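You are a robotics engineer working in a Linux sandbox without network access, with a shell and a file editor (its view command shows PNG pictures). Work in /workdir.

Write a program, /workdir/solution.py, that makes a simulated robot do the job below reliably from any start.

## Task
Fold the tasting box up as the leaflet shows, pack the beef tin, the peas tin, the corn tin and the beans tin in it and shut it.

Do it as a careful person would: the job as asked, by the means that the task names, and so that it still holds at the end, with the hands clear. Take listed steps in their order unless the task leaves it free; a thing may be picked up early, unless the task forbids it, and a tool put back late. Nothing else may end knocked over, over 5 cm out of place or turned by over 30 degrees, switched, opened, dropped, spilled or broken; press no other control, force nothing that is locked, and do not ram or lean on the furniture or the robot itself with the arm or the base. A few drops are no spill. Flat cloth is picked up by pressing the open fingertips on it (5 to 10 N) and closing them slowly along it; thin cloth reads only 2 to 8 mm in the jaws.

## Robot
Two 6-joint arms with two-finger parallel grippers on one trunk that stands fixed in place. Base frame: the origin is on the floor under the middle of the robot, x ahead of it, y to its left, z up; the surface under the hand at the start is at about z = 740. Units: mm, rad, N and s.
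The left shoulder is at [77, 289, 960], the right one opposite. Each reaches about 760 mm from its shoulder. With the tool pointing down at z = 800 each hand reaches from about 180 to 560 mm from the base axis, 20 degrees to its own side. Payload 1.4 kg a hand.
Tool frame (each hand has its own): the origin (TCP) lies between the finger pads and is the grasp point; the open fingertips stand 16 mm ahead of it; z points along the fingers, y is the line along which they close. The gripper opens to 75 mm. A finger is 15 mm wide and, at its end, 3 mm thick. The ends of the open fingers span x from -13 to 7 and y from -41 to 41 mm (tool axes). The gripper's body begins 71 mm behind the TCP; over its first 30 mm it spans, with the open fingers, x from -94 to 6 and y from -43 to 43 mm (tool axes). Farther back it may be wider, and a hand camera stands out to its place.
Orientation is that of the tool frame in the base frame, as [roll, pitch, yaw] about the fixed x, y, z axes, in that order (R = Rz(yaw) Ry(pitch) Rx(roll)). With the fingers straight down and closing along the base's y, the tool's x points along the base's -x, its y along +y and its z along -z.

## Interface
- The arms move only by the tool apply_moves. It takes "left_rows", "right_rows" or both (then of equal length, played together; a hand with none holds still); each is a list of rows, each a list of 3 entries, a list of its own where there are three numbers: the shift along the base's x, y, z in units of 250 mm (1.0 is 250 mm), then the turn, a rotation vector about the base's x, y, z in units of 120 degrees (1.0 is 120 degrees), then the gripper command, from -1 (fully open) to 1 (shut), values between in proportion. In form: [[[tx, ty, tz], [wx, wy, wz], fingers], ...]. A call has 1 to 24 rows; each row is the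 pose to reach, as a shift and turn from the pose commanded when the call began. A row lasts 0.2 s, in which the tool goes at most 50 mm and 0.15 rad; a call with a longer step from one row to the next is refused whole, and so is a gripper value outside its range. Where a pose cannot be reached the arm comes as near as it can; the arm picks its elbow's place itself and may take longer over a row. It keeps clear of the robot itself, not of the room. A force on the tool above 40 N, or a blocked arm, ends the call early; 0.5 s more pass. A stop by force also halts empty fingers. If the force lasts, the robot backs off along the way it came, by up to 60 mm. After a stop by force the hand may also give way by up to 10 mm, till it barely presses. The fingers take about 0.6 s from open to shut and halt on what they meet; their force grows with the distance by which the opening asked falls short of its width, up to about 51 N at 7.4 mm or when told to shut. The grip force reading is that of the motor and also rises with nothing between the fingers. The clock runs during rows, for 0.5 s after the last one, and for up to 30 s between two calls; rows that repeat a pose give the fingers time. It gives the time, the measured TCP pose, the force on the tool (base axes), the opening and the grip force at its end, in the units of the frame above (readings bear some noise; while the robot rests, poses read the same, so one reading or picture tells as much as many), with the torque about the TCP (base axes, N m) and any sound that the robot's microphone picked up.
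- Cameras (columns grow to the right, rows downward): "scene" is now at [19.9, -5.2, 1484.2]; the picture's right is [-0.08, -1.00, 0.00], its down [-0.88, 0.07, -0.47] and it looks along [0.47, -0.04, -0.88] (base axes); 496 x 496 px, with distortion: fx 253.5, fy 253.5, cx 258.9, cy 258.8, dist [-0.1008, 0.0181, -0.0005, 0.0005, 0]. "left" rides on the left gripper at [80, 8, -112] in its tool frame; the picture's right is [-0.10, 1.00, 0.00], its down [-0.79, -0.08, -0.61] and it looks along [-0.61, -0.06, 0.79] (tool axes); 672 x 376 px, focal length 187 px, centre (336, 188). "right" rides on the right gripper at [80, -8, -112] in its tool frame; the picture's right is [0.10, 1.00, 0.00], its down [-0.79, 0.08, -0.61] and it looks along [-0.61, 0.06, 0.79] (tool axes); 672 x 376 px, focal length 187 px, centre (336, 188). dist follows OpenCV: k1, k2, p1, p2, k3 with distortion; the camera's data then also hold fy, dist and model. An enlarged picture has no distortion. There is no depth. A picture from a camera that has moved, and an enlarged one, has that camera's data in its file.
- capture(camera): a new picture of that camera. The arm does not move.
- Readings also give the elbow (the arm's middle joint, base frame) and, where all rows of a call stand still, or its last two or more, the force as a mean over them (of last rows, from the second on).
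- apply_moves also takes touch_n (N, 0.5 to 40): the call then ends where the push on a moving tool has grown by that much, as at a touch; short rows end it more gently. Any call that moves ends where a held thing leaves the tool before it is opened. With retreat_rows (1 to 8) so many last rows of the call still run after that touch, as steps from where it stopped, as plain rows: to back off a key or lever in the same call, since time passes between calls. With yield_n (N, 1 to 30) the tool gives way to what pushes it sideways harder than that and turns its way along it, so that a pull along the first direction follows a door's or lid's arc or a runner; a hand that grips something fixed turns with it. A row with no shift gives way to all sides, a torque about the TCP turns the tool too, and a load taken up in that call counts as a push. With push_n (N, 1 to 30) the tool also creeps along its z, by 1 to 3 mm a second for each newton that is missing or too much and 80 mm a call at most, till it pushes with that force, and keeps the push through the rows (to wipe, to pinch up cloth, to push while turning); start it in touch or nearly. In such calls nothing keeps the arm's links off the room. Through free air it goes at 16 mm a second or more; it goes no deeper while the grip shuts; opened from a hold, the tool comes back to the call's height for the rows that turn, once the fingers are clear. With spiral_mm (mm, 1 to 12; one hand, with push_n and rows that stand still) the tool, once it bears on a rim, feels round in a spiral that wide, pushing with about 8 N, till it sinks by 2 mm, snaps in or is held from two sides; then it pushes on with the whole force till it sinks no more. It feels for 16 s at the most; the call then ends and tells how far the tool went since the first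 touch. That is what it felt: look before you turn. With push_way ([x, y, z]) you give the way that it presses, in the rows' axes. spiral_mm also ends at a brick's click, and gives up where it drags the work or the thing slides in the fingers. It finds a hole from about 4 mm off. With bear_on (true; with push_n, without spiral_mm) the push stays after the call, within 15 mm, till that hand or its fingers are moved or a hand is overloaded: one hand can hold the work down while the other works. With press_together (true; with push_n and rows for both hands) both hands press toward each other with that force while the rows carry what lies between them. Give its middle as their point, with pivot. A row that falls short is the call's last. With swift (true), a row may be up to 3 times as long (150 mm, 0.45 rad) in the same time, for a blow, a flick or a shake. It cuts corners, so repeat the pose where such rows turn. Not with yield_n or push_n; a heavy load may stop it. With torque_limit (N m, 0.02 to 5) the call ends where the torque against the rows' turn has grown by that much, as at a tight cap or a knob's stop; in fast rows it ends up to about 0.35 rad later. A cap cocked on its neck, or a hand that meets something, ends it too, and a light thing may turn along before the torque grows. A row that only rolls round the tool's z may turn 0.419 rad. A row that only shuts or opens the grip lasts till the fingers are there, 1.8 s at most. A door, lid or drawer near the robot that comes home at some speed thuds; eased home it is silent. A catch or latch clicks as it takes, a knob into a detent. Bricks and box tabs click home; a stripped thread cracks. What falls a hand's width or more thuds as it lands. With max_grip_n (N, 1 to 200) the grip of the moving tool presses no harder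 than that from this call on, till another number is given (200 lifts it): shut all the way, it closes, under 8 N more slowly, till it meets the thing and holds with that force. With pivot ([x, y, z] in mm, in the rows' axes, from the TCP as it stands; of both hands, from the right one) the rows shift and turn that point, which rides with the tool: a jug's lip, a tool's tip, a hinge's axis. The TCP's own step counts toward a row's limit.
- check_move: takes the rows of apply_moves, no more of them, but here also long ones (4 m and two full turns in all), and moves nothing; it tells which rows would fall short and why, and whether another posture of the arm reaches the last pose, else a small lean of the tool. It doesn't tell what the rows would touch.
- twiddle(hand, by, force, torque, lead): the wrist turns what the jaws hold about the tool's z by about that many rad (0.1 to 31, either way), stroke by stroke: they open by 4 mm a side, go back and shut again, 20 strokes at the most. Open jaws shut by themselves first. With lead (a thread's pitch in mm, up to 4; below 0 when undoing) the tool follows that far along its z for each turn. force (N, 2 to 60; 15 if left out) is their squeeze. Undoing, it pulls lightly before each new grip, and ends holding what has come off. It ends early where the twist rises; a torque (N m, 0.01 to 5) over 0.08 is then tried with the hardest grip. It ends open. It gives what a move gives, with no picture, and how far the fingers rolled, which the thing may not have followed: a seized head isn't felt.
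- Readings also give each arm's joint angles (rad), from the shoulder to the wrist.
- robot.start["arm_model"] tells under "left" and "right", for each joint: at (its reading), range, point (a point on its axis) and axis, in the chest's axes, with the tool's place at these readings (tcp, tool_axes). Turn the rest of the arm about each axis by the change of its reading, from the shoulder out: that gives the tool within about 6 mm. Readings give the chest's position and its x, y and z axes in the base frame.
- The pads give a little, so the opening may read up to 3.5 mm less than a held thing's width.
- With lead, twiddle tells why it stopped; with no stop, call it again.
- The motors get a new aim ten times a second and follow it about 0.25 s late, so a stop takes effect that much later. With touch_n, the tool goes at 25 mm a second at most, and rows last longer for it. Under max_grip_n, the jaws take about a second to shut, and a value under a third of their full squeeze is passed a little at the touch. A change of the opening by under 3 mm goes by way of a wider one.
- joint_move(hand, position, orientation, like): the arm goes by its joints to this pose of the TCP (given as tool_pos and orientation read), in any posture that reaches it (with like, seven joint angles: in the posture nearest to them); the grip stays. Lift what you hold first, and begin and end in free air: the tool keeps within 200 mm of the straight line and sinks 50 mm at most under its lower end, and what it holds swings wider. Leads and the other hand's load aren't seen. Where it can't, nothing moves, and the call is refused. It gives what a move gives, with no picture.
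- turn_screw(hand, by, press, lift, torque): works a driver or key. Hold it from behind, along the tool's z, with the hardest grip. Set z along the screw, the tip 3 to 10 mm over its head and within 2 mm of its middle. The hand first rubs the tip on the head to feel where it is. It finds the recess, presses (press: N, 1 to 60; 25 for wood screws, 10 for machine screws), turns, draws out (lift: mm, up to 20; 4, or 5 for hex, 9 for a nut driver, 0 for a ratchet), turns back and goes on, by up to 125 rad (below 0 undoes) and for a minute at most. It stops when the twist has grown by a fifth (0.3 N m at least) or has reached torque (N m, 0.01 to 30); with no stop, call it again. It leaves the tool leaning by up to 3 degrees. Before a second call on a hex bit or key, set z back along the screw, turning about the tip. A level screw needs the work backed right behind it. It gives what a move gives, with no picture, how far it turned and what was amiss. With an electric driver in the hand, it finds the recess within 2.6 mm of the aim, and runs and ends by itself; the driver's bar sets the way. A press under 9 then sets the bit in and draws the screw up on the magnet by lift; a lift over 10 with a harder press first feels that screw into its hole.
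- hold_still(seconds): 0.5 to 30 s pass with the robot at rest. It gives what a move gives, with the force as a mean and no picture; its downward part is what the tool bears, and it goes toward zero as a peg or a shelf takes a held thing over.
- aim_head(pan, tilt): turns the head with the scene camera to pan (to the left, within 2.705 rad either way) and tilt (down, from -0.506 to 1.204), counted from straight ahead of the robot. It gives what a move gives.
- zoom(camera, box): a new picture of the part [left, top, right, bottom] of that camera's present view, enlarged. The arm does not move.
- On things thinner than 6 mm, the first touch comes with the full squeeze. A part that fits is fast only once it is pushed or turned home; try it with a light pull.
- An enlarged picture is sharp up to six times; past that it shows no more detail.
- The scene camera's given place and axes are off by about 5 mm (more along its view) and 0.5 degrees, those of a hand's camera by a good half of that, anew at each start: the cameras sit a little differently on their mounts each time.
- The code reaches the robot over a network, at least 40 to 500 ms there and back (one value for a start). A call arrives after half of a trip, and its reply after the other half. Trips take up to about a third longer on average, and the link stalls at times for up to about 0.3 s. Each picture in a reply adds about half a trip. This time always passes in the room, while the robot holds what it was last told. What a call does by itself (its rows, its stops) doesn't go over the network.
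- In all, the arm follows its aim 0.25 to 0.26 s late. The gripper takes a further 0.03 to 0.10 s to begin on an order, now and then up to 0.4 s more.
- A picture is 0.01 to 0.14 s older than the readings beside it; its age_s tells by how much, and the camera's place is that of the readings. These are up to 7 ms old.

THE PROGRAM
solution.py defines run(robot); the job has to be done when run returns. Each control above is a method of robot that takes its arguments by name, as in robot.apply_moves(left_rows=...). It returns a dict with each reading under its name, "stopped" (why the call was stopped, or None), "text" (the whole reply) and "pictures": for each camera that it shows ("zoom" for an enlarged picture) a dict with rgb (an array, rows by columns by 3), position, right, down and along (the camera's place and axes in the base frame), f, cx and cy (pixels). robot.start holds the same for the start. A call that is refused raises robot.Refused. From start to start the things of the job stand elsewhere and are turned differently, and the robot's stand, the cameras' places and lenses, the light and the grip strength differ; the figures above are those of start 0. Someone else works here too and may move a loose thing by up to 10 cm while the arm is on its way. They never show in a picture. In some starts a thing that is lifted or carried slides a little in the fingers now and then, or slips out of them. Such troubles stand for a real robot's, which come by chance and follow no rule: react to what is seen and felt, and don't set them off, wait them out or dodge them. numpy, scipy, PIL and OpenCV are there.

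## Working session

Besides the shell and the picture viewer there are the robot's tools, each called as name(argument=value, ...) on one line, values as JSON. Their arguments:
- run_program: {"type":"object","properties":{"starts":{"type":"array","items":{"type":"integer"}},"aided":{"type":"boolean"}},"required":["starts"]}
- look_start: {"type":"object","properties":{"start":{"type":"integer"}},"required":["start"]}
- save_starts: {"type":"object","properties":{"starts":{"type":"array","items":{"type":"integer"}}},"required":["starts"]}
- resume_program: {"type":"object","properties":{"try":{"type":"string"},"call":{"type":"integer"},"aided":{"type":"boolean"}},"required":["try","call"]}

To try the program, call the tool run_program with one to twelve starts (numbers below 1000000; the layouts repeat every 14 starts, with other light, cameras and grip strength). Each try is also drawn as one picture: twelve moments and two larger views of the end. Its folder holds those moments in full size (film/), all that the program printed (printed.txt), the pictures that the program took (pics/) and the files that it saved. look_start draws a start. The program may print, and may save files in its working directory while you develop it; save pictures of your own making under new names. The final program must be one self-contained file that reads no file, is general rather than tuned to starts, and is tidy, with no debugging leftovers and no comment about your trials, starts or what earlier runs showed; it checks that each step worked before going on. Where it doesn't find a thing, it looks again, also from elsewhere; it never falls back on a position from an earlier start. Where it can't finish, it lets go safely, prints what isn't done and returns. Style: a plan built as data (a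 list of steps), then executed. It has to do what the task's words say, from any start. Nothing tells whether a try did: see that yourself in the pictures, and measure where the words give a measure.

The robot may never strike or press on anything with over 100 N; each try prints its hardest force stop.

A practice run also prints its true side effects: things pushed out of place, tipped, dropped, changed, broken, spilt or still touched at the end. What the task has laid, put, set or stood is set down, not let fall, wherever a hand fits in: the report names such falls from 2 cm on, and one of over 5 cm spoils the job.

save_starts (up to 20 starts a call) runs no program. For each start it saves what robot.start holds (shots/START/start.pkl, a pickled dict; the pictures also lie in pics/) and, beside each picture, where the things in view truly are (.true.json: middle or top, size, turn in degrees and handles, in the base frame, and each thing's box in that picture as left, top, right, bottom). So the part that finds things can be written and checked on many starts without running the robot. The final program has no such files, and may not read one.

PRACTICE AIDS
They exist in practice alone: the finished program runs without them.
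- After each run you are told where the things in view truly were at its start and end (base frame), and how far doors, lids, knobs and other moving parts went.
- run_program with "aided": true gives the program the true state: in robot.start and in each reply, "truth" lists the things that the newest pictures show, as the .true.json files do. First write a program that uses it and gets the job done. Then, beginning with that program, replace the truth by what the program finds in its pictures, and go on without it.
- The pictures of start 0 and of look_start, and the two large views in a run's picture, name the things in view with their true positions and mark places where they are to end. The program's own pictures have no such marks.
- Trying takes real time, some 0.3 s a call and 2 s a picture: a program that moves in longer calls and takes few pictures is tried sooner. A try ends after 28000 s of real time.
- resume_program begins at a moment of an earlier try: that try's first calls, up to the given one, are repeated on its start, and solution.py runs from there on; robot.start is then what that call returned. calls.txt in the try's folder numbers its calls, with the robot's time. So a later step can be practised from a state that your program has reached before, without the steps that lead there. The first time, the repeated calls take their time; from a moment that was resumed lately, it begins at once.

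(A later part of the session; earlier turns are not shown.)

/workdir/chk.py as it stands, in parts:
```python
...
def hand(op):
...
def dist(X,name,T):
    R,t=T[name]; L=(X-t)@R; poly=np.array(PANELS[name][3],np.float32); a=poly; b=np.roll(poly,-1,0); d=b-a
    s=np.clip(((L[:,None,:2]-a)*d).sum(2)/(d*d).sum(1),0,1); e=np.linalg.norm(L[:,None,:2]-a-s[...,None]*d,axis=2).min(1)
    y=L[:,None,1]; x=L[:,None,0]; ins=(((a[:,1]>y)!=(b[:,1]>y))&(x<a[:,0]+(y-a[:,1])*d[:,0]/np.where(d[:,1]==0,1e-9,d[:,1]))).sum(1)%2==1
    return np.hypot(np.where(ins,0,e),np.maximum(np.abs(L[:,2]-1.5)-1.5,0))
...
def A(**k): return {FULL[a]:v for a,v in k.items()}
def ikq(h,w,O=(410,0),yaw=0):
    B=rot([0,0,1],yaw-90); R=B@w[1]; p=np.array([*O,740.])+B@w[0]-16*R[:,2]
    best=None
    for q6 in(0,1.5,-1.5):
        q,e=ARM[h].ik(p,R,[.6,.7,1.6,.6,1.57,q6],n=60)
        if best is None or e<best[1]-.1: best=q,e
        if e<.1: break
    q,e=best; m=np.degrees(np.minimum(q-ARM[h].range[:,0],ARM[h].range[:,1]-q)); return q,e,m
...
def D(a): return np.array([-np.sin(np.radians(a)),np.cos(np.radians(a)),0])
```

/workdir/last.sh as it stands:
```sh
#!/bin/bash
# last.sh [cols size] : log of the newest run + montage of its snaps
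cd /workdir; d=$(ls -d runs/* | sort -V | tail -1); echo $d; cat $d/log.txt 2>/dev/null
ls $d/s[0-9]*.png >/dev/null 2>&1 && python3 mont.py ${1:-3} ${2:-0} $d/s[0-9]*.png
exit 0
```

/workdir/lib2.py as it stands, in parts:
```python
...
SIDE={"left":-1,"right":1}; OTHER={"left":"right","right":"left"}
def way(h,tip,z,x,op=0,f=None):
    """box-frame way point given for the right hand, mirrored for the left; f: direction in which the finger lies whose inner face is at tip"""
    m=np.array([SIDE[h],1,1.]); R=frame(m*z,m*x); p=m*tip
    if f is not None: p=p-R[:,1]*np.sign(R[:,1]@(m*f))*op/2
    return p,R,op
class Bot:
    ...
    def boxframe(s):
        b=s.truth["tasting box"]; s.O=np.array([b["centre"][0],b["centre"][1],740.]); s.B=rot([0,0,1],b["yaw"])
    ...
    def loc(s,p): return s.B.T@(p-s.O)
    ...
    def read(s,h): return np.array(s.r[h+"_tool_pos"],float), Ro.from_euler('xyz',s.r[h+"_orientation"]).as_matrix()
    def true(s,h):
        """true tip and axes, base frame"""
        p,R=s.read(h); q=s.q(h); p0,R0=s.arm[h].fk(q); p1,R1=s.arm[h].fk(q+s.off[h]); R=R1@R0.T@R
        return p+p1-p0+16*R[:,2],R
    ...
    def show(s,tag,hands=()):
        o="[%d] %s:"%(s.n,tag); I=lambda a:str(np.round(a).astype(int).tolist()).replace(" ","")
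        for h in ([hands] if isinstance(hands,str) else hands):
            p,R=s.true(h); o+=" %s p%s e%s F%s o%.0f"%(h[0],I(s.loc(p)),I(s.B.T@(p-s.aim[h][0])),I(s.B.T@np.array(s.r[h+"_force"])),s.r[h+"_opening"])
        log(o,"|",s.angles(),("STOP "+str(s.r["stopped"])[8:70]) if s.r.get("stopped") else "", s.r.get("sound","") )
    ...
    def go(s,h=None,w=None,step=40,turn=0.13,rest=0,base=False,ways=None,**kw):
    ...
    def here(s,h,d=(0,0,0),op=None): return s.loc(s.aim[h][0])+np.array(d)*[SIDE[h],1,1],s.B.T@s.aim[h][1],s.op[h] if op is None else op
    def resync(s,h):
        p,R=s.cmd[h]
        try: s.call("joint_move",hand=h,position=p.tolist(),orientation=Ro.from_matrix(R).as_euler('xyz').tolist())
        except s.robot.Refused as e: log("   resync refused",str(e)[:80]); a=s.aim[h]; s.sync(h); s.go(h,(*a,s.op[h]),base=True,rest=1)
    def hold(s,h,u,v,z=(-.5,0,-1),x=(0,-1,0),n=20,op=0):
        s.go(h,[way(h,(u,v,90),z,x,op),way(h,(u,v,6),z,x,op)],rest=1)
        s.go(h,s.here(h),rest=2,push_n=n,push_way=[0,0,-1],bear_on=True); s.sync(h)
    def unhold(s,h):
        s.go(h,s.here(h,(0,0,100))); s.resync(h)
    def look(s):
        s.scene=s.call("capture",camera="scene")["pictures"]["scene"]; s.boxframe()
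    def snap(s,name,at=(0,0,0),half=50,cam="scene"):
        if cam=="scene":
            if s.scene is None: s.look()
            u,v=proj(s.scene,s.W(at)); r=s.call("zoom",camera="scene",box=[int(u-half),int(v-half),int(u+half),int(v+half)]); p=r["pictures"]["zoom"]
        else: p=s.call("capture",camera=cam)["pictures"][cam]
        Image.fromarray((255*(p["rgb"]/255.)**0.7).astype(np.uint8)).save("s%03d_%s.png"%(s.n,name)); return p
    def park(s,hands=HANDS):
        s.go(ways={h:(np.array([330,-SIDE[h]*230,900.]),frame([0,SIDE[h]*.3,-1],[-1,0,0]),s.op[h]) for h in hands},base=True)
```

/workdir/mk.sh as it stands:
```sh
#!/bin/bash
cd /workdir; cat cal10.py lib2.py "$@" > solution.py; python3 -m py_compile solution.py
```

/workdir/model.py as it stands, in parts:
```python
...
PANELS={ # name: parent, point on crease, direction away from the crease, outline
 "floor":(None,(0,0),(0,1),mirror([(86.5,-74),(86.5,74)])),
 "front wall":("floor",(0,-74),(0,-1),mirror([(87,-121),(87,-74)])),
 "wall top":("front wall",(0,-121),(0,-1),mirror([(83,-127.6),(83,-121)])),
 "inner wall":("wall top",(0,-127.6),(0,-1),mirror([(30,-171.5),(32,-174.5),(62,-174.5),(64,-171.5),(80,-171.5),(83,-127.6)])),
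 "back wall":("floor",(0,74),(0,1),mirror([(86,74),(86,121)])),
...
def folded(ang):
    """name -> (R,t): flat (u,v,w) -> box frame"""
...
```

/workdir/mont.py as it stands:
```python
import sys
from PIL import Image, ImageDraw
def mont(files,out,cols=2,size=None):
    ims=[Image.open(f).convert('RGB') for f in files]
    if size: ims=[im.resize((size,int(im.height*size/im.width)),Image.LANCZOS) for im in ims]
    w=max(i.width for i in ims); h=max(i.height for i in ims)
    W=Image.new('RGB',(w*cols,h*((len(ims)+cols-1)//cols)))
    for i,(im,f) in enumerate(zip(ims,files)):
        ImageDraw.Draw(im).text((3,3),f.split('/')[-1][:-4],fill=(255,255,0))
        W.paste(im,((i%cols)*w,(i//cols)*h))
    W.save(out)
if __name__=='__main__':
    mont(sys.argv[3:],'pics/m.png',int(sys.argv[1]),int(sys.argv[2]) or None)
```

```bash
cd /workdir; ./last.sh 2
```

```text
runs/027_start10
[6] push: r p[28,-122,7] e[13,-35,-3] F[4,-13,5] o75 |  box[ 7 10  1] y-86 t0  
[7] lift: r p[29,-121,11] e[14,-34,-8] F[0,-8,-2] o75 | FW=2 box[ 8 11  1] y-86 t0  
[8] lift: r p[30,-120,16] e[15,-34,-9] F[1,-9,-3] o75 | FW=3 IW=1 WT=2 box[ 8 12  1] y-86 t0  
[9] lift: r p[29,-119,23] e[14,-34,-8] F[2,-8,-2] o75 | FW=5 IW=4 WT=4 box[ 8 12  1] y-86 t0  
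[10] lift: r p[30,-117,30] e[15,-35,-8] F[2,-9,-2] o75 | FW=6 IW=6 WT=7 box[ 8 12  1] y-86 t0  
[11] lift: r p[30,-114,36] e[15,-35,-8] F[0,-9,-1] o75 | FW=7 IW=9 WT=10 box[ 8 12  1] y-86 t0  
[12] lift: r p[30,-111,42] e[15,-35,-8] F[1,-9,1] o75 | FW=8 IW=12 WT=13 box[ 8 12  1] y-86 t0  
[13] lift: r p[30,-107,49] e[15,-35,-7] F[1,-8,1] o75 | FW=9 IW=14 WT=20 box[ 8 13  1] y-86 t0  
[14] lift: r p[29,-95,57] e[14,-28,-5] F[1,-6,2] o75 | FW=4 IW=14 WT=44 box[ 8 13  1] y-86 t0  
[16] off: r p[17,-140,56] e[2,-1,-1] F[-4,0,-1] o75 | FW=1 IW=-1 WT=20 box[ 8 13  1] y-86 t0  
[17] low: r p[18,-140,20] e[3,0,2] F[0,0,1] o75 | FW=1 IW=-1 WT=20 box[1 0 1] y-86 t0  
[18] th5: r p[18,-130,16] e[3,-18,-3] F[2,-8,3] o75 | WT=20 box[1 0 1] y-86 t0  
[19] th25: r p[17,-120,38] e[2,-14,-7] F[0,-3,-2] o75 | FW=3 IW=6 WT=35 box[1 0 1] y-86 t0  
[20] th50: r p[17,-97,63] e[2,-11,-7] F[1,-3,-2] o75 | FW=16 IW=10 WT=48 box[1 0 1] y-86 t0  
[21] th75: r p[17,-67,83] e[2,-9,-2] F[4,-4,1] o75 | FW=41 IW=10 WT=50 box[1 0 1] y-86 t0  
[22] th95: r p[17,-39,87] e[2,-7,0] F[4,-4,3] o75 | FW=60 IW=10 WT=56 box[1 0 1] y-86 t0  
[22] up: | FW=60 IW=10 LBE=69 LFE=79 LS=61 RBE=68 RFE=80 RS=61 WT=56 box[1 0 1] y-86 t0  
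[23] off: r p[12,-125,117] e[-3,0,-4] F[0,1,-1] o75 | FW=26 IW=1 LBE=69 LFE=79 LS=61 RBE=68 RFE=80 RS=61 WT=26 box[1 0 1] y-86 t0  
[24] under: r p[26,-152,61] e[6,-2,-1] F[1,-1,2] o0 | FW=26 IW=1 LFE=79 LS=61 RFE=80 RS=61 WT=26 box[0 0 1] y-86 t0  
[25] in: r p[20,-121,70] e[0,-1,0] F[2,-3,2] o0 | FW=37 IW=5 LFE=79 LS=61 RFE=80 RS=61 WT=41 box[0 0 1] y-86 t0  
[26] in: r p[20,-99,83] e[0,-4,1] F[2,-4,0] o0 | FW=54 IW=5 LFE=79 LS=61 RFE=80 RS=61 WT=40 box[0 0 1] y-86 t0  
[27] in: r p[20,-80,84] e[0,-5,-1] F[2,-4,1] o0 | FW=65 IW=6 LFE=79 LS=61 RFE=80 RS=61 WT=45 box[0 0 1] y-86 t0  
[28] ph20: r p[21,-72,79] e[1,-3,0] F[1,-4,3] o21 | FW=75 IW=7 LFE=89 LS=61 RFE=89 RS=61 WT=49 box[0 0 1] y-86 t0  
[29] ph40: r p[21,-65,73] e[1,-1,2] F[3,-3,4] o33 | FW=84 IW=8 LFE=103 LS=62 RFE=103 RS=62 WT=51 box[0 0 1] y-86 t0  
[30] ph60: r p[20,-57,65] e[0,2,4] F[3,-3,9] o40 | FW=92 IW=9 LFE=118 LS=65 RFE=118 RS=65 WT=52 box[0 0 1] y-86 t0  
[31] ph80: r p[21,-58,55] e[1,-1,7] F[5,-9,19] o45 | FW=88 IW=12 LFE=123 LS=71 RFE=123 RS=71 WT=66 box[0 0 1] y-86 t0  
[32] ph100: r p[22,-60,45] e[2,-3,9] F[5,-12,29] o45 | FW=86 IW=12 LFE=128 LS=78 RFE=129 RS=78 WT=75 box[0 0 1] y-86 t0  
[35] ph115: r p[22,-59,42] e[2,-3,12] F[8,-14,34] o42 | FW=86 IW=12 LFE=134 LS=85 RFE=135 RS=86 WT=81 box[0 0 1] y-86 t0  
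[36] stopped: r p[21,-58,48] e[0,0,0] F[5,-4,14] o42 | FW=87 IW=11 LFE=135 LS=86 RFE=136 RS=86 WT=82 box[0 0 1] y-86 t0 STOP in row 2 (right hand): the force on the tool passed its limit  
[36] ph130: r p[21,-58,48] e[0,0,0] F[5,-4,14] o42 | FW=87 IW=11 LFE=135 LS=86 RFE=136 RS=86 WT=82 box[0 0 1] y-86 t0 STOP in row 2 (right hand): the force on the tool passed its limit  
[37] stopped: r p[19,-58,46] e[0,0,0] F[3,-2,13] o34 | FW=91 IW=9 LFE=142 LS=91 RFE=142 RS=91 WT=84 box[0 1 1] y-86 t0 STOP in row 5 (right hand): the force on the tool passed its limit  
[37] ph145: r p[19,-58,46] e[0,0,0] F[3,-2,13] o34 | FW=91 IW=9 LFE=142 LS=91 RFE=142 RS=91 WT=84 box[0 1 1] y-86 t0 STOP in row 5 (right hand): the force on the tool passed its limit  
[38] stopped: r p[17,-59,47] e[0,0,0] F[5,-5,13] o29 | FW=91 IW=8 LFE=142 LS=92 RFE=143 RS=92 WT=85 box[-1  3  1] y-86 t0 STOP in row 5 (right hand): the force on the tool passed its limit  
[38] ph160: r p[17,-59,47] e[0,0,0] F[5,-5,13] o29 | FW=91 IW=8 LFE=142 LS=92 RFE=143 RS=92 WT=85 box[-1  3  1] y-86 t0 STOP in row 5 (right hand): the force on the tool passed its limit  
[39] stopped: r p[16,-62,47] e[0,0,0] F[4,-5,16] o20 | FW=92 IW=-1 LFE=142 LS=92 RFE=143 RS=92 WT=91 box[-2  3  1] y-86 t0 STOP in row 5 (right hand): the force on the tool passed its limit  
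[39] ph175: r p[16,-62,47] e[0,0,0] F[4,-5,16] o20 | FW=92 IW=-1 LFE=142 LS=92 RFE=143 RS=92 WT=91 box[-2  3  1] y-86 t0 STOP in row 5 (right hand): the force on the tool passed its limit  
```

View /workdir/pics/m.png

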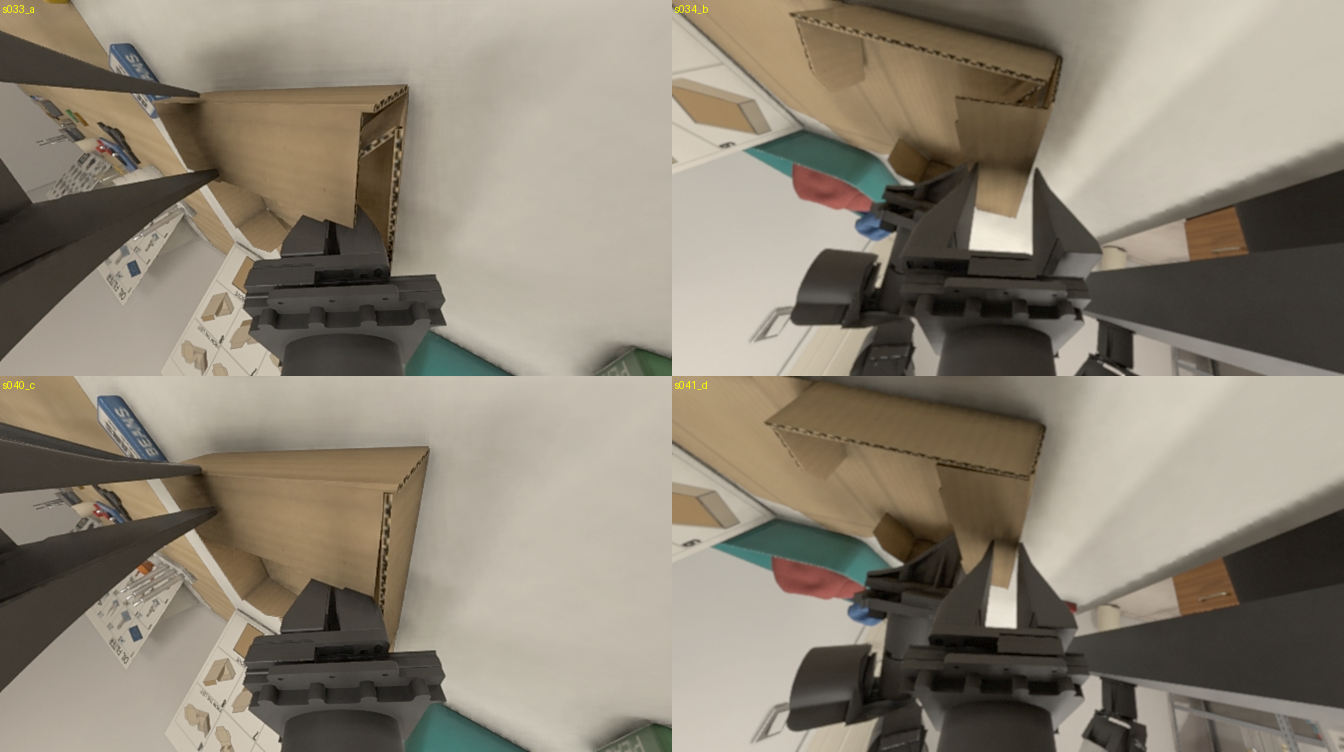

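```bash
cd /workdir
cat > e10.py <<'E'
tn=lambda a:np.tan(np.radians(a)); sn=lambda a:np.sin(np.radians(a)); cs=lambda a:np.cos(np.radians(a))
def side2(b,h):
    g=OTHER[h]; name=h+" side"; b.hold(g,35,-15,n=20); b.boxframe(); depth=48
    T=lambda r,w:way(h,(133.5+r,0,w),(-tn(20),0,-1),(0,-1,0),75,(1,0,0))
    b.go(h,[T(12,90),T(10,10)])
    for k in range(4):
        b.go(h,[T(9,8),T(9,-2)],step=8)
        b.go(h,T(-depth,-2),step=6,push_n=4,push_way=[0,0,-1]); b.show("push",h)
        for w in (6,11,16,21,27,34):
            b.go(h,T(-depth-(47-np.sqrt(47**2-w*w))*.5,w),step=3); b.show("lift",h)
            if w>10 and b.truth[name]["now"]<3: break
        if b.truth[name]["now"]>20: break
        b.go(h,T(10,35)); b.resync(h); b.show("off",h)
    b.go(h,[T(0,44),T(6,80)]); b.resync(h); b.show("off")
    C=lambda u,w,t=37:way(h,(u,0,w),(-tn(t),0,-1),(0,-1,0))
    b.go(h,C(160,80),rest=2); b.go(h,C(150,14))
    b.go(h,[C(115,16),C(100,27),C(80,35),C(58,30,25)],step=15,rest=1); b.show("fold",h)
    for k in range(9):
        b.go(h,C(50-k*.8,24-3*k,20),step=4); b.show("press",h)
        if np.linalg.norm(b.r[h+"_force"])>31 or b.r["stopped"]: break
    b.go(h,[C(60,36),C(80,42),C(135,70)]); b.show("off")
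    if h=="right":
        b.go(h,[C(60,70,10),C(60,38,10),C(108,34,10)],step=15); b.show("out",h); b.go(h,[C(60,38,10),C(60,80,10)]); b.show("off")
        b.go(h,[C(130,80),C(130,36),C(80,36)],step=15); b.show("in",h); b.go(h,[C(130,36),C(130,80)]); b.show("off")
    b.unhold(g); b.park(); b.look()
def run(robot):
    b=Bot(robot); b.park(); b.look(); b.show("start")
    for h in ("right","left"): b.only=[h[0].upper()+k for k in("S","FE","BE")]; side2(b,h)
    b.only=None; b.show("sides done")
E
./mk.sh st.py e10.py
```

```text
(no output)
```

run_program(starts=[10], aided=true)

```text
start 10: the program ran to its end; ended at 123 s after 95 calls; force stops 0; side effects: none; picture: runs/028_start10/film.png
truly, at the start (base frame, mm): tasting box middle [403.0, 40.0, 741.0], turned -86.0 degrees; beef tin middle [214.0, 257.0, 750.0], turned 88.0 degrees; tasting box inside top [405.0, 40.0, 743.0], turned -86.0 degrees; peas tin middle [488.0, 292.0, 750.0], turned 14.0 degrees; corn tin middle [229.0, -272.0, 750.0], turned -59.0 degrees; beans tin middle [345.0, -193.0, 750.0], turned -159.0 degrees; tasting box right front ear middle [311.0, -77.0, 741.0], turned to -0.0 degrees (shut 90.0, open 0.0); tasting box right side middle [410.0, -70.0, 741.0], turned to 0.0 degrees (shut 90.0, open 0.0); tasting box left front ear middle [296.0, 143.0, 741.0], turned to -0.0 degrees (shut 90.0, open 0.0); tasting box right back ear middle [507.0, -63.0, 741.0], turned to 0.0 degrees (shut 90.0, open 0.0); tasting box left side middle [396.0, 150.0, 741.0], turned to 0.0 degrees (shut 90.0, open 0.0); tasting box front wall middle [306.0, 33.0, 741.0], turned to -0.0 degrees (shut 90.0, open 0.0); tasting box wall top middle [279.0, 31.0, 741.0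], turned to -0.0 degrees (shut 90.0, open 0.0); tasting box inner wall middle [252.0, 30.0, 741.0], turned to 0.0 degrees (shut 90.0, open 0.0); tasting box back wall middle [501.0, 46.0, 741.0], turned to -0.0 degrees (shut 90.0, open 0.0); tasting box left back ear middle [493.0, 156.0, 741.0], turned to 0.0 degrees (shut 90.0, open 0.0)
truly, at the end (base frame, mm): tasting box middle [402.0, 36.0, 741.0], turned -86.0 degrees; beef tin middle [214.0, 257.0, 750.0], turned 88.0 degrees; tasting box inside top [403.0, 36.0, 743.0], turned -86.0 degrees; peas tin middle [488.0, 292.0, 750.0], turned 14.0 degrees; corn tin middle [229.0, -272.0, 750.0], turned -59.0 degrees; beans tin middle [345.0, -193.0, 750.0], turned -159.0 degrees; tasting box left front ear middle [302.0, 134.0, 766.0], turned to -40.5 degrees (shut 90.0, open 0.0); tasting box left side middle [396.0, 121.0, 765.0], turned to 92.4 degrees (shut 90.0, open 0.0); tasting box right front ear middle [309.0, -81.0, 743.0], turned to 0.0 degrees (shut 90.0, open 0.0); tasting box left back ear middle [485.0, 144.0, 766.0], turned to -40.5 degrees (shut 90.0, open 0.0); tasting box right side middle [409.0, -74.0, 743.0], turned to 2.7 degrees (shut 90.0, open 0.0); tasting box front wall middle [304.0, 29.0, 742.0], turned to 0.0 degrees (shut 90.0, open 0.0); tasting box wall top middle [277.0, 27.0, 742.0], turned to -0.0 degrees (shut 90.0, open 0.0); tasting box inner wall middle [251.0, 26.0, 742.0], turned to -0.0 degrees (shut 90.0, open 0.0); tasting box right back ear middle [506.0, -68.0, 743.0], turned to 0.1 degrees (shut 90.0, open 0.0); tasting box back wall middle [499.0, 42.0, 742.0], turned to 0.1 degrees (shut 90.0, open 0.0)
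truly, parts that move: tasting box right front ear turns from 90 (shut) to 0 (open) degrees: -0 at the start, -0 to -0 on the way, 0 at the end; tasting box right side turns from 90 (shut) to 0 (open) degrees: 0 at the start, 0 to 14.6 on the way, 2.7 at the end; tasting box left front ear turns from 90 (shut) to 0 (open) degrees: -0 at the start, -78.9 to -0 on the way, -40.5 at the end; tasting box right back ear turns from 90 (shut) to 0 (open) degrees: 0 at the start, 0 to 0.1 on the way, 0.1 at the end; tasting box left side turns from 90 (shut) to 0 (open) degrees: 0 at the start, 0 to 161.6 on the way, 92.4 at the end; tasting box front wall turns from 90 (shut) to 0 (open) degrees: -0 at the start, -0 to -0 on the way, 0 at the end; tasting box wall top turns from 90 (shut) to 0 (open) degrees: -0 at the start, -0 to -0 on the way, -0 at the end; tasting box inner wall turns from 90 (shut) to 0 (open) degrees: 0 at the start, 0 to 0 on the way, -0 at the end
```

```bash
cd /workdir; ./last.sh 2 | sed 's/ box.*//'
```

```text
runs/028_start10
[2] start: | 
[7] push: r p[91,-3,6] e[41,-3,-5] F[14,-2,7] o75 | 
[8] lift: r p[91,-2,7] e[41,-2,-12] F[14,1,-2] o75 | 
[9] lift: r p[91,-2,10] e[41,-2,-14] F[13,1,-3] o75 | RS=2
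[11] off: r p[109,1,46] e[1,1,-2] F[-1,3,-2] o75 | 
[13] push: r p[92,-4,5] e[42,-4,-5] F[14,-3,7] o75 | 
[14] lift: r p[92,-3,7] e[42,-3,-12] F[13,0,-3] o75 | 
[15] lift: r p[91,-4,10] e[42,-4,-14] F[14,2,-3] o75 | RS=3
[17] off: r p[110,1,46] e[1,1,-1] F[-1,-1,0] o75 | 
[19] push: r p[92,-3,5] e[42,-3,-5] F[14,-2,7] o75 | 
[20] lift: r p[92,-2,7] e[42,-2,-12] F[12,6,-1] o75 | 
[21] lift: r p[92,-2,9] e[42,-2,-15] F[14,1,-4] o75 | RS=2
[23] off: r p[110,0,46] e[2,0,-2] F[0,2,-1] o75 | 
[25] push: r p[93,-4,5] e[43,-4,-6] F[15,-2,6] o75 | 
[26] lift: r p[92,-3,7] e[42,-3,-12] F[14,-1,-2] o75 | 
[27] lift: r p[92,-3,10] e[43,-3,-14] F[12,4,-3] o75 | RS=3
[28] lift: r p[92,-3,14] e[43,-3,-15] F[14,3,-3] o75 | RS=9
[29] lift: r p[91,-3,19] e[43,-3,-15] F[13,1,-3] o75 | RS=15
[30] lift: r p[52,-3,36] e[6,-3,-3] F[0,1,-1] o75 | RS=3
[32] off: r p[109,0,46] e[1,0,-2] F[-1,0,-1] o75 | RS=3
[34] off: | RS=3
[37] fold: r p[57,1,32] e[-1,1,2] F[1,-3,0] o0 | RS=3
[38] press: r p[48,2,26] e[-2,2,2] F[2,-5,1] o0 | RS=3
[39] press: r p[49,0,22] e[0,0,1] F[2,-4,1] o0 | RS=3
[40] press: r p[49,-1,20] e[0,-1,2] F[2,-4,1] o0 | RS=3
[41] press: r p[48,-1,17] e[1,-1,2] F[2,-4,2] o0 | RS=3
[42] press: r p[47,-1,15] e[1,-1,3] F[2,-4,1] o0 | RS=3
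[43] press: r p[47,-1,11] e[1,-1,2] F[2,-4,1] o0 | RS=3
[44] press: r p[45,-1,9] e[0,-1,3] F[0,0,1] o0 | RS=3
[45] press: r p[44,-1,5] e[0,-1,2] F[1,-3,1] o0 | RS=3
[46] press: r p[43,-1,3] e[0,-1,3] F[2,-2,2] o0 | RS=3
[47] off: | RS=3
[48] out: r p[107,-2,33] e[-1,-2,-1] F[-1,4,-1] o0 | RS=3
[49] off: | RS=3
[50] in: r p[80,-3,37] e[0,-3,1] F[1,-4,2] o0 | RS=3
[51] off: | RS=3
[60] push: l p[-93,-3,4] e[-43,-3,-7] F[-16,-2,7] o75 | 
[61] lift: l p[-93,-2,6] e[-43,-2,-13] F[-15,1,-2] o75 | LS=1
[62] lift: l p[-93,-2,10] e[-44,-2,-14] F[-14,2,-3] o75 | LS=5
[63] lift: l p[-92,-2,15] e[-43,-2,-14] F[-15,1,-2] o75 | LS=12
[64] lift: l p[-91,-2,20] e[-43,-2,-14] F[-15,2,-3] o75 | LS=18
[65] lift: l p[-88,-2,27] e[-42,-2,-13] F[-14,1,0] o75 | LS=28
[66] lift: l p[-46,-1,45] e[-3,-1,-2] F[0,1,-2] o75 | LS=8
[68] off: l p[-109,-1,47] e[-1,-1,-1] F[0,-2,1] o75 | LS=8
[70] push: l p[-93,-4,4] e[-43,-4,-7] F[-16,-1,7] o75 | LS=8
[71] lift: l p[-93,-3,6] e[-43,-3,-13] F[-14,1,0] o75 | LS=9
[72] lift: l p[-92,-3,10] e[-43,-3,-13] F[-14,2,-1] o75 | LS=15
[73] lift: l p[-91,-3,16] e[-42,-3,-13] F[-14,2,0] o75 | LS=22
[74] lift: l p[-89,-3,21] e[-41,-3,-13] F[-12,0,0] o75 | LS=28
[75] lift: l p[-85,-2,27] e[-39,-2,-12] F[-11,1,1] o75 | LS=38
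[76] lift: l p[-65,-4,40] e[-22,-4,-6] F[-5,0,0] o75 | LS=71
[78] off: | LS=35
[81] fold: l p[-64,-2,29] e[-6,-2,-1] F[-6,-3,2] o0 | LS=134
[82] press: l p[-60,-3,26] e[-10,-3,2] F[-8,-3,8] o0 | LBE=-9 LFE=-9 LS=140
[83] press: l p[-59,-3,24] e[-9,-3,3] F[-6,-1,10] o0 | LBE=-16 LFE=-16 LS=142
[84] press: l p[-58,-3,22] e[-9,-3,4] F[-7,-2,13] o0 | LBE=-23 LFE=-23 LS=145
[85] press: l p[-56,-3,20] e[-9,-3,5] F[-7,-1,15] o0 | LBE=-32 LFE=-32 LS=148
[86] press: l p[-54,-3,17] e[-8,-3,5] F[-8,-1,14] o0 | LBE=-51 LFE=-51 LS=154
[87] press: l p[-53,-3,13] e[-7,-3,4] F[-7,-2,15] o0 | LBE=-73 LFE=-73 LS=160
[88] press: l p[-52,-3,12] e[-7,-3,6] F[-8,-1,17] o0 | LBE=-77 LFE=-77 LS=161
[89] press: l p[-52,-4,11] e[-8,-4,8] F[-11,0,23] o0 | LBE=-79 LFE=-79 LS=161
[90] press: l p[-52,-4,10] e[-8,-4,10] F[-12,2,26] o0 | LBE=-79 LFE=-79 LS=162
[91] off: | LBE=-40 LFE=-40 LS=93
[95] sides done: | LBE=-40 LFE=-40 LS=92 RS=3
```

```bash
cd /workdir
cat > t2.py <<'E'
exec(open('chk.py').read())
import itertools
h='right'; al=86
HP={k:v for k,v in hand(0).items()}
def clear(w,ang,ear):
    """largest push-in until touching the ear, and where; clearance of the rest"""
    T=folded(ang); out=99; P=np.vstack([HP['f+1'],HP['f-1']]); X=w[0]+(P-[0,0,16])@w[1].T; up=16-P[:,2]
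    d=dist(X,ear,T); tip=d[up<=6].min(); rest=d[up>=22].min()-tip
    for n in PANELS:
        if n!=ear: out=min(out,dist(X,n,T).min())
    for k in('body','cam'):
        Y=w[0]+(HP[k]-[0,0,16])@w[1].T; out=min(out,Y[:,2].min()-25,*[dist(Y,n,T).min() for n in PANELS])
    return rest,out
def E(sv,phi,xa,z,r=42,a=20,off=12):
    d=np.array([np.cos(np.radians(al)),0,np.sin(np.radians(al))]); n=np.array([-d[2],0,d[0]])
    c,s=np.cos(np.radians(phi)),np.sin(np.radians(phi)); e=c*np.array([0,sv,0])+s*n; m=-s*np.array([0,sv,0])+c*n
    return way(h,np.array([86.5,70.7*sv,1.5])+a*d+r*e-off*m,z,D(xa))
for sv,ear,key in((-1,'right front ear','RFE'),(1,'right back ear','RBE')):
  print(ear)
  for phi in(-25,10,45,80,115,150):
    res=[]
    for xa,tu,tv in itertools.product((110,140,180,220,270,300,325),(0,20,35),(-15,0,20,35)):
        w=E(sv,phi,xa,(-np.tan(np.radians(tu)),np.tan(np.radians(tv)),-1))
        r,o=clear(w,A(RS=al,LS=al,**{key:phi}),ear)
        if r>1 and o>5:
            q,e,m=ikq(h,w,O=(400,0))
            if e<.5 and m.min()>5: res.append((xa,tu,tv,round(r)))
    print(phi,' '.join('%d/%d/%d:%d'%t for t in res))
E
time python3 t2.py
```

```text
right front ear
-25 110/20/-15:7 110/20/0:6 110/20/20:2 110/35/-15:12 110/35/0:10 110/35/20:7 110/35/35:4 140/20/-15:7 140/20/0:5 140/20/20:2 140/35/0:9 140/35/20:7 140/35/35:4 180/20/-15:6 180/20/0:4 180/35/-15:10 180/35/0:9 180/35/20:6 180/35/35:3 220/35/-15:7 220/35/0:7 220/35/20:5 220/35/35:2 270/20/20:2 270/35/-15:3 270/35/0:3 270/35/20:5 270/35/35:3 300/20/0:1 300/20/20:2 300/35/-15:3 300/35/0:4 300/35/20:4 325/20/0:3 325/20/20:3 325/35/20:4
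10 110/20/-15:4 110/20/0:5 110/20/20:6 110/20/35:7 110/35/-15:9 110/35/0:10 110/35/20:11 110/35/35:11 140/20/-15:3 140/20/0:4 140/20/20:5 140/20/35:6 140/35/0:9 140/35/20:10 140/35/35:10 180/20/20:4 180/20/35:5 180/35/-15:2 180/35/0:5 180/35/20:10 180/35/35:10 220/0/35:2 220/20/20:1 220/20/35:4 220/35/20:4 220/35/35:5 270/0/35:1 270/20/20:4 270/20/35:4 270/35/0:3 270/35/20:5 270/35/35:6 300/0/20:1 300/0/35:1 300/20/0:3 300/20/20:5 300/20/35:4 300/35/-15:4 300/35/0:6 300/35/20:7 300/35/35:6 325/20/-15:2 325/20/0:4 325/20/20:4 325/20/35:4 325/35/0:8 325/35/20:8 325/35/35:6
45 110/20/0:2 110/20/20:7 110/20/35:11 110/35/-15:2 110/35/0:6 110/35/20:10 110/35/35:13 140/0/20:2 140/0/35:6 140/20/20:5 140/20/35:10 140/35/20:7 140/35/35:12 180/0/35:3 180/20/35:5 180/35/35:5 220/0/20:2 220/0/35:5 220/20/20:2 220/20/35:4 220/35/20:1 220/35/35:5 270/0/20:3 270/0/35:4 270/20/0:1 270/20/20:5 270/20/35:7 270/35/0:2 270/35/20:7 270/35/35:10 300/0/20:2 300/0/35:5 300/20/0:2 300/20/20:7 300/20/35:9 300/35/-15:1 300/35/0:6 300/35/20:10 300/35/35:12 325/0/20:2 325/0/35:6 325/20/0:2 325/20/20:7 325/20/35:10 325/35/0:6 325/35/20:10 325/35/35:13
80 110/20/35:6 110/35/35:3 140/0/35:4 180/0/20:1 180/0/35:4 180/20/35:2 220/0/20:4 220/0/35:7 220/20/20:2 220/20/35:6 220/35/35:4 270/0/20:5 270/0/35:10 270/20/20:6 270/20/35:11 270/35/20:6 270/35/35:11 300/0/20:5 300/0/35:10 300/20/20:6 300/20/35:11 300/35/20:6 300/35/35:11 325/0/20:6 325/0/35:11 325/20/20:7 325/20/35:11 325/35/20:7 325/35/35:11
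115 180/0/20:2 180/0/35:4 220/0/20:5 220/0/35:9 220/20/20:1 220/20/35:5 220/35/35:1 270/0/20:6 270/0/35:10 270/20/20:2 270/20/35:7 270/35/35:4 300/0/20:6 300/0/35:11 300/20/20:3 300/20/35:8 300/35/35:5 325/0/20:7 325/0/35:12 325/20/20:4 325/20/35:9 325/35/35:6
150 180/0/0:1 180/0/20:2 180/0/35:3 220/0/20:3 220/0/35:5 270/0/20:4 270/0/35:7 300/0/0:1 300/0/20:5 300/0/35:7 300/20/35:2 325/0/20:4 325/0/35:6
right back ear
-25 110/0/35:3 110/20/-15:3 110/20/0:5 110/20/20:7 110/20/35:8 110/35/-15:8 110/35/0:9 110/35/20:11 110/35/35:12 140/0/35:2 140/20/0:3 140/20/20:6 140/20/35:8 140/35/0:8 140/35/20:11 140/35/35:12 180/0/0:1 180/0/20:1 180/0/35:1 180/20/0:6 180/20/20:6 180/20/35:7 180/35/0:8 180/35/20:10 180/35/35:12 220/20/0:5 220/20/20:4 220/20/35:1 220/35/0:8 220/35/20:7 220/35/35:6 270/20/-15:4 270/20/0:2 270/35/-15:7 270/35/0:5 270/35/20:2 300/20/-15:2 300/35/-15:4 300/35/0:3 300/35/20:2 300/35/35:2
10 110/20/0:6 110/20/20:4 110/20/35:2 110/35/-15:12 110/35/0:11 110/35/20:9 110/35/35:7 140/20/0:5 140/20/20:3 140/20/35:2 140/35/0:10 140/35/20:8 140/35/35:7 180/20/0:4 180/20/20:2 180/35/0:9 180/35/20:8 180/35/35:6 220/20/0:5 220/20/20:3 220/35/0:9 220/35/20:6 220/35/35:4 270/20/0:3 270/35/-15:7 270/35/0:4 300/20/-15:3 300/35/-15:4
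45 110/20/0:3 110/35/-15:10 110/35/0:7 110/35/20:2 140/20/0:4 140/35/0:8 140/35/20:3 180/20/0:3 180/35/0:7 180/35/20:2 220/20/0:2 220/35/0:6 270/0/0:2 270/20/0:3 270/35/-15:7 270/35/0:4 300/20/-15:4 300/35/-15:3
80 110/20/-15:5 110/35/-15:5 140/35/-15:6 180/35/0:2 220/35/-15:5 270/35/-15:4 300/0/0:3 300/20/-15:4 300/20/0:2 300/35/-15:3 325/0/0:1
115 220/0/0:2 325/0/-15:5 325/0/0:3
150 270/0/0:1 300/0/-15:2 325/0/-15:2
real	1m2.572s
user	1m1.191s
sys	0m1.256s
```

```bash
cd /workdir; cat > st2.py <<'E'
tn=lambda a:np.tan(np.radians(a)); sn=lambda a:np.sin(np.radians(a)); cs=lambda a:np.cos(np.radians(a))
def D(a): return np.array([-sn(a),cs(a),0])   # 0=+v, 90=-u
def back(w,d): return (w[0]-d*w[1][:,2],w[1],w[2])
def Z(tu,tv=0): return (-tn(tu),tn(tv),-1)
def err(b,h): return (b.B.T@(b.true(h)[0]-b.aim[h][0]))*[SIDE[h],1,1]
def tip(b,h): return b.loc(b.true(h)[0])*[SIDE[h],1,1]
def side_up(b,h):
    g=OTHER[h]; name=h+" side"; b.hold(g,30,-15,z=Z(22)); b.boxframe(); depth=45
    T=lambda r,w:way(h,(133.5+r,0,w),Z(16),(0,-1,0),75,(1,0,0))
    b.go(h,[T(12,90),T(10,10)])
    for k in range(6):
        b.go(h,[T(9,8),T(9,-2)],step=8)
        b.go(h,T(-depth,-2),step=6,push_n=4,push_way=[0,0,-1])
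        for w in (8,15,21,27,34):
            b.go(h,T(-depth-(47-np.sqrt(47**2-w*w))*.5,w),step=3)
            if err(b,h)[0]<12: break
        b.show("lift %d"%w,h)
        if err(b,h)[0]>12: break
        b.go(h,T(10,35)); b.resync(h); b.show("off")
    b.go(h,[T(0,44),T(6,80)]); b.resync(h); b.show("off")
    C=lambda u,w,t=37:way(h,(u,0,w),Z(t),(0,-1,0))
    b.go(h,C(160,80),rest=2); b.go(h,C(150,14)); b.boxframe()
    b.go(h,[C(115,16),C(100,27),C(80,35),C(58,30,25),C(50,22,20)],step=15,rest=1)
    for k in range(9):
        p=tip(b,h); a=np.degrees(np.arctan2(p[2]-1.5,p[0]-86.5))
        if a>153: break
        b.go(h,C(49-k*.6,19-2*k,20),step=4)
    b.show("press %.0f"%a,h)
    b.go(h,[C(60,36),C(80,50),C(120,80)]); b.show("off")
    b.unhold(g); b.park(); b.look()
def ears_in(b,h):
    g=OTHER[h]; b.hold(g,25,-15,z=Z(22)); b.boxframe()
    def E(sv,phi,r=42,w=22): return np.array([87-r*sn(phi),sv*(70.7+r*cs(phi)),w])
    F=lambda phi,tu,r=42:way(h,E(-1,phi,r),Z(tu,22),D(310))
    b.go(h,[back(F(-50,30,46),90),F(-50,30,46)]); b.show("f0",h)
    b.go(h,[F(f,t) for f,t in((-20,30),(10,30),(40,26))],step=15); b.show("f40",h)
    b.go(h,[F(f,t) for f,t in((65,22),(90,18),(115,12),(132,8))],step=15,rest=1); b.show("f",h)
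    b.go(h,[F(f,15) for f in(105,75,45)]); b.go(h,b.here(h,(35,0,80))); b.show("off")
    K=lambda phi,tu,op=65,r=42:way(h,E(1,phi,r),Z(tu),D(175),op,(-1,0,0))
    b.go(h,[back(K(-55,28,20,44),90),K(-55,28,20,44)]); b.show("b0",h)
    b.go(h,[K(-20,28,20),K(10,26,30),K(40,18,50)],step=15); b.show("b40",h)
    N=lambda v,op:way(h,(88.5,v,20),Z(0),D(180),op,(1,0,0))
    b.go(h,[K(65,8),K(90,0,60),K(115,0,50),N(42,30)],step=15); b.show("b130",h)
    b.go(h,[N(38,18),N(36,7)],step=15,rest=3); b.show("b",h)
    b.go(h,[N(42,35),N(58,50),N(80,55),K(50,10,55)]); b.go(h,b.here(h,(15,0,80))); b.show("off")
    b.unhold(g); b.park(); b.look()
def front_lift(b):
    h="right"; g="left"; b.hold(g,35,-15,z=Z(22)); b.boxframe(); depth=48; b.only=["FW","WT","IW"]
    T=lambda r,w,t=18:way(h,(15,-171.5-r,w),Z(0,t),(1,0,0),75,(0,-1,0))
    b.go(h,[T(10,90),T(9,10)])
    for k in range(6):
        b.go(h,[T(8,8),T(8,-2)],step=8)
        b.go(h,T(-depth,-2),step=6,push_n=4,push_way=[0,0,-1])
        for w in (8,14,20,26,32,38,44,50):
            b.go(h,T(-depth-1.5*(97.5-np.sqrt(97.5**2-w*w)),w),step=3)
            if err(b,h)[1]>-12: break
        b.show("lift %d"%w,h); ok=err(b,h)[1]<-12
        b.go(h,[T(-10,50),T(4,45)]); b.resync(h); b.show("off",h); b.boxframe()
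        if ok: break
    A=lambda th,r:(-97.5+r*cs(th),1.5+r*sn(th))
    b.go(h,T(4,7),rest=1); b.only=["FW","WT","IW","LS","RS","LFE","RFE"]
    for th in (25,50,75,95):
        b.go(h,T(*A(th,76)),step=12); b.show("th%d"%th,h)
    b.go(h,[T(*A(60,85)),T(*A(40,100)),T(-10,110)]); b.show("off",h)
def roll(b):
    h="right"; b.boxframe(); b.only=["FW","WT","IW","LS","RS","LFE","RFE"]
    I=lambda v,w,t,op=0,lean=25:way(h,(20,v,w),Z(lean,t),(1,0,0),op,(0,1,0))
    b.go(h,[I(-150,110,15),I(-150,62,15)])
    b.go(h,[I(-120,70,15),I(-95,82,15),I(-75,85,15)],step=12); b.show("in",h)
    for ph in (20,40,60,80,100,115,130,145,160,175):
        v=-69+38*sn(ph); w=48+38*cs(ph)
        r=b.go(h,I(v,w,15 if ph<110 else 8,v+(80 if ph<110 else 76)),step=8,rest=1); b.show("ph%d"%ph,h)
        if r["stopped"]: break
        if ph==100: b.snap("a",cam="left"); b.snap("b",cam="right")
    b.snap("c",cam="left"); b.snap("d",cam="right")
E
cat > e11.py <<'E'
def run(robot):
    b=Bot(robot); b.park(); b.look(); b.show("start")
    for h in ("right","left"): b.only=[h[0].upper()+k for k in("S","FE","BE")]; side_up(b,h)
    b.only=None; b.show("sides done")
    for h in ("right","left"): b.only=[h[0].upper()+k for k in("S","FE","BE")]; ears_in(b,h)
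    b.only=None; b.show("ears done")
    front_lift(b); roll(b)
E
./mk.sh st2.py e11.py
```

```text
(no output)
```

run_program(starts=[10], aided=true)

```text
start 10: the program ran to its end; ended at 273 s after 190 calls; force stops 4, the hardest at 51 N; side effects: tasting box is still touched; tasting box front is still touched; picture: runs/029_start10/film.png
truly, at the start (base frame, mm): tasting box middle [403.0, 40.0, 741.0], turned -86.0 degrees; beef tin middle [214.0, 257.0, 750.0], turned 88.0 degrees; tasting box inside top [405.0, 40.0, 743.0], turned -86.0 degrees; peas tin middle [488.0, 292.0, 750.0], turned 14.0 degrees; corn tin middle [229.0, -272.0, 750.0], turned -59.0 degrees; beans tin middle [345.0, -193.0, 750.0], turned -159.0 degrees; tasting box right front ear middle [311.0, -77.0, 741.0], turned to -0.0 degrees (shut 90.0, open 0.0); tasting box right side middle [410.0, -70.0, 741.0], turned to 0.0 degrees (shut 90.0, open 0.0); tasting box left front ear middle [296.0, 143.0, 741.0], turned to -0.0 degrees (shut 90.0, open 0.0); tasting box right back ear middle [507.0, -63.0, 741.0], turned to 0.0 degrees (shut 90.0, open 0.0); tasting box left side middle [396.0, 150.0, 741.0], turned to 0.0 degrees (shut 90.0, open 0.0); tasting box front wall middle [306.0, 33.0, 741.0], turned to -0.0 degrees (shut 90.0, open 0.0); tasting box wall top middle [279.0, 31.0, 741.0], turned to -0.0 degrees (shut 90.0, open 0.0); tasting box inner wall middle [252.0, 30.0, 741.0], turned to 0.0 degrees (shut 90.0, open 0.0); tasting box back wall middle [501.0, 46.0, 741.0], turned to -0.0 degrees (shut 90.0, open 0.0); tasting box left back ear middle [493.0, 156.0, 741.0], turned to 0.0 degrees (shut 90.0, open 0.0)
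truly, at the end (base frame, mm): tasting box middle [413.0, 30.0, 741.0], turned -85.0 degrees; beef tin middle [214.0, 257.0, 750.0], turned 88.0 degrees; tasting box inside top [415.0, 30.0, 743.0], turned -85.0 degrees; peas tin middle [488.0, 292.0, 750.0], turned 14.0 degrees; corn tin middle [229.0, -272.0, 750.0], turned -59.0 degrees; beans tin middle [345.0, -193.0, 750.0], turned -159.0 degrees; tasting box front wall middle [316.0, 22.0, 747.0], turned to 13.0 degrees (shut 90.0, open 0.0); tasting box wall top middle [291.0, 19.0, 754.0], turned to 23.5 degrees (shut 90.0, open 0.0); tasting box inner wall middle [270.0, 17.0, 770.0], turned to 1.2 degrees (shut 90.0, open 0.0); tasting box left side middle [403.0, 140.0, 742.0], turned to 0.3 degrees (shut 90.0, open 0.0); tasting box right front ear middle [323.0, -88.0, 742.0], turned to 0.0 degrees (shut 90.0, open 0.0); tasting box left front ear middle [304.0, 131.0, 742.0], turned to 0.1 degrees (shut 90.0, open 0.0); tasting box right side middle [423.0, -79.0, 742.0], turned to 0.2 degrees (shut 90.0, open 0.0); tasting box back wall middle [510.0, 39.0, 741.0], turned to 0.0 degrees (shut 90.0, open 0.0); tasting box left back ear middle [500.0, 148.0, 742.0], turned to 0.2 degrees (shut 90.0, open 0.0); tasting box right back ear middle [519.0, -71.0, 742.0], turned to 0.1 degrees (shut 90.0, open 0.0)
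truly, parts that move: tasting box right front ear turns from 90 (shut) to 0 (open) degrees: -0 at the start, -0 to -0 on the way, 0 at the end; tasting box right side turns from 90 (shut) to 0 (open) degrees: 0 at the start, 0 to 14.3 on the way, 0.2 at the end; tasting box left front ear turns from 90 (shut) to 0 (open) degrees: -0 at the start, -0 to 0.1 on the way, 0.1 at the end; tasting box right back ear turns from 90 (shut) to 0 (open) degrees: 0 at the start, 0 to 0.1 on the way, 0.1 at the end; tasting box left side turns from 90 (shut) to 0 (open) degrees: 0 at the start, 0 to 11.8 on the way, 0.3 at the end; tasting box front wall turns from 90 (shut) to 0 (open) degrees: -0 at the start, -0 to 54.8 on the way, 13 at the end; tasting box wall top turns from 90 (shut) to 0 (open) degrees: -0 at the start, -0.1 to 47.7 on the way, 23.5 at the end; tasting box inner wall turns from 90 (shut) to 0 (open) degrees: 0 at the start, -1.4 to 14.4 on the way, 1.2 at the end
```

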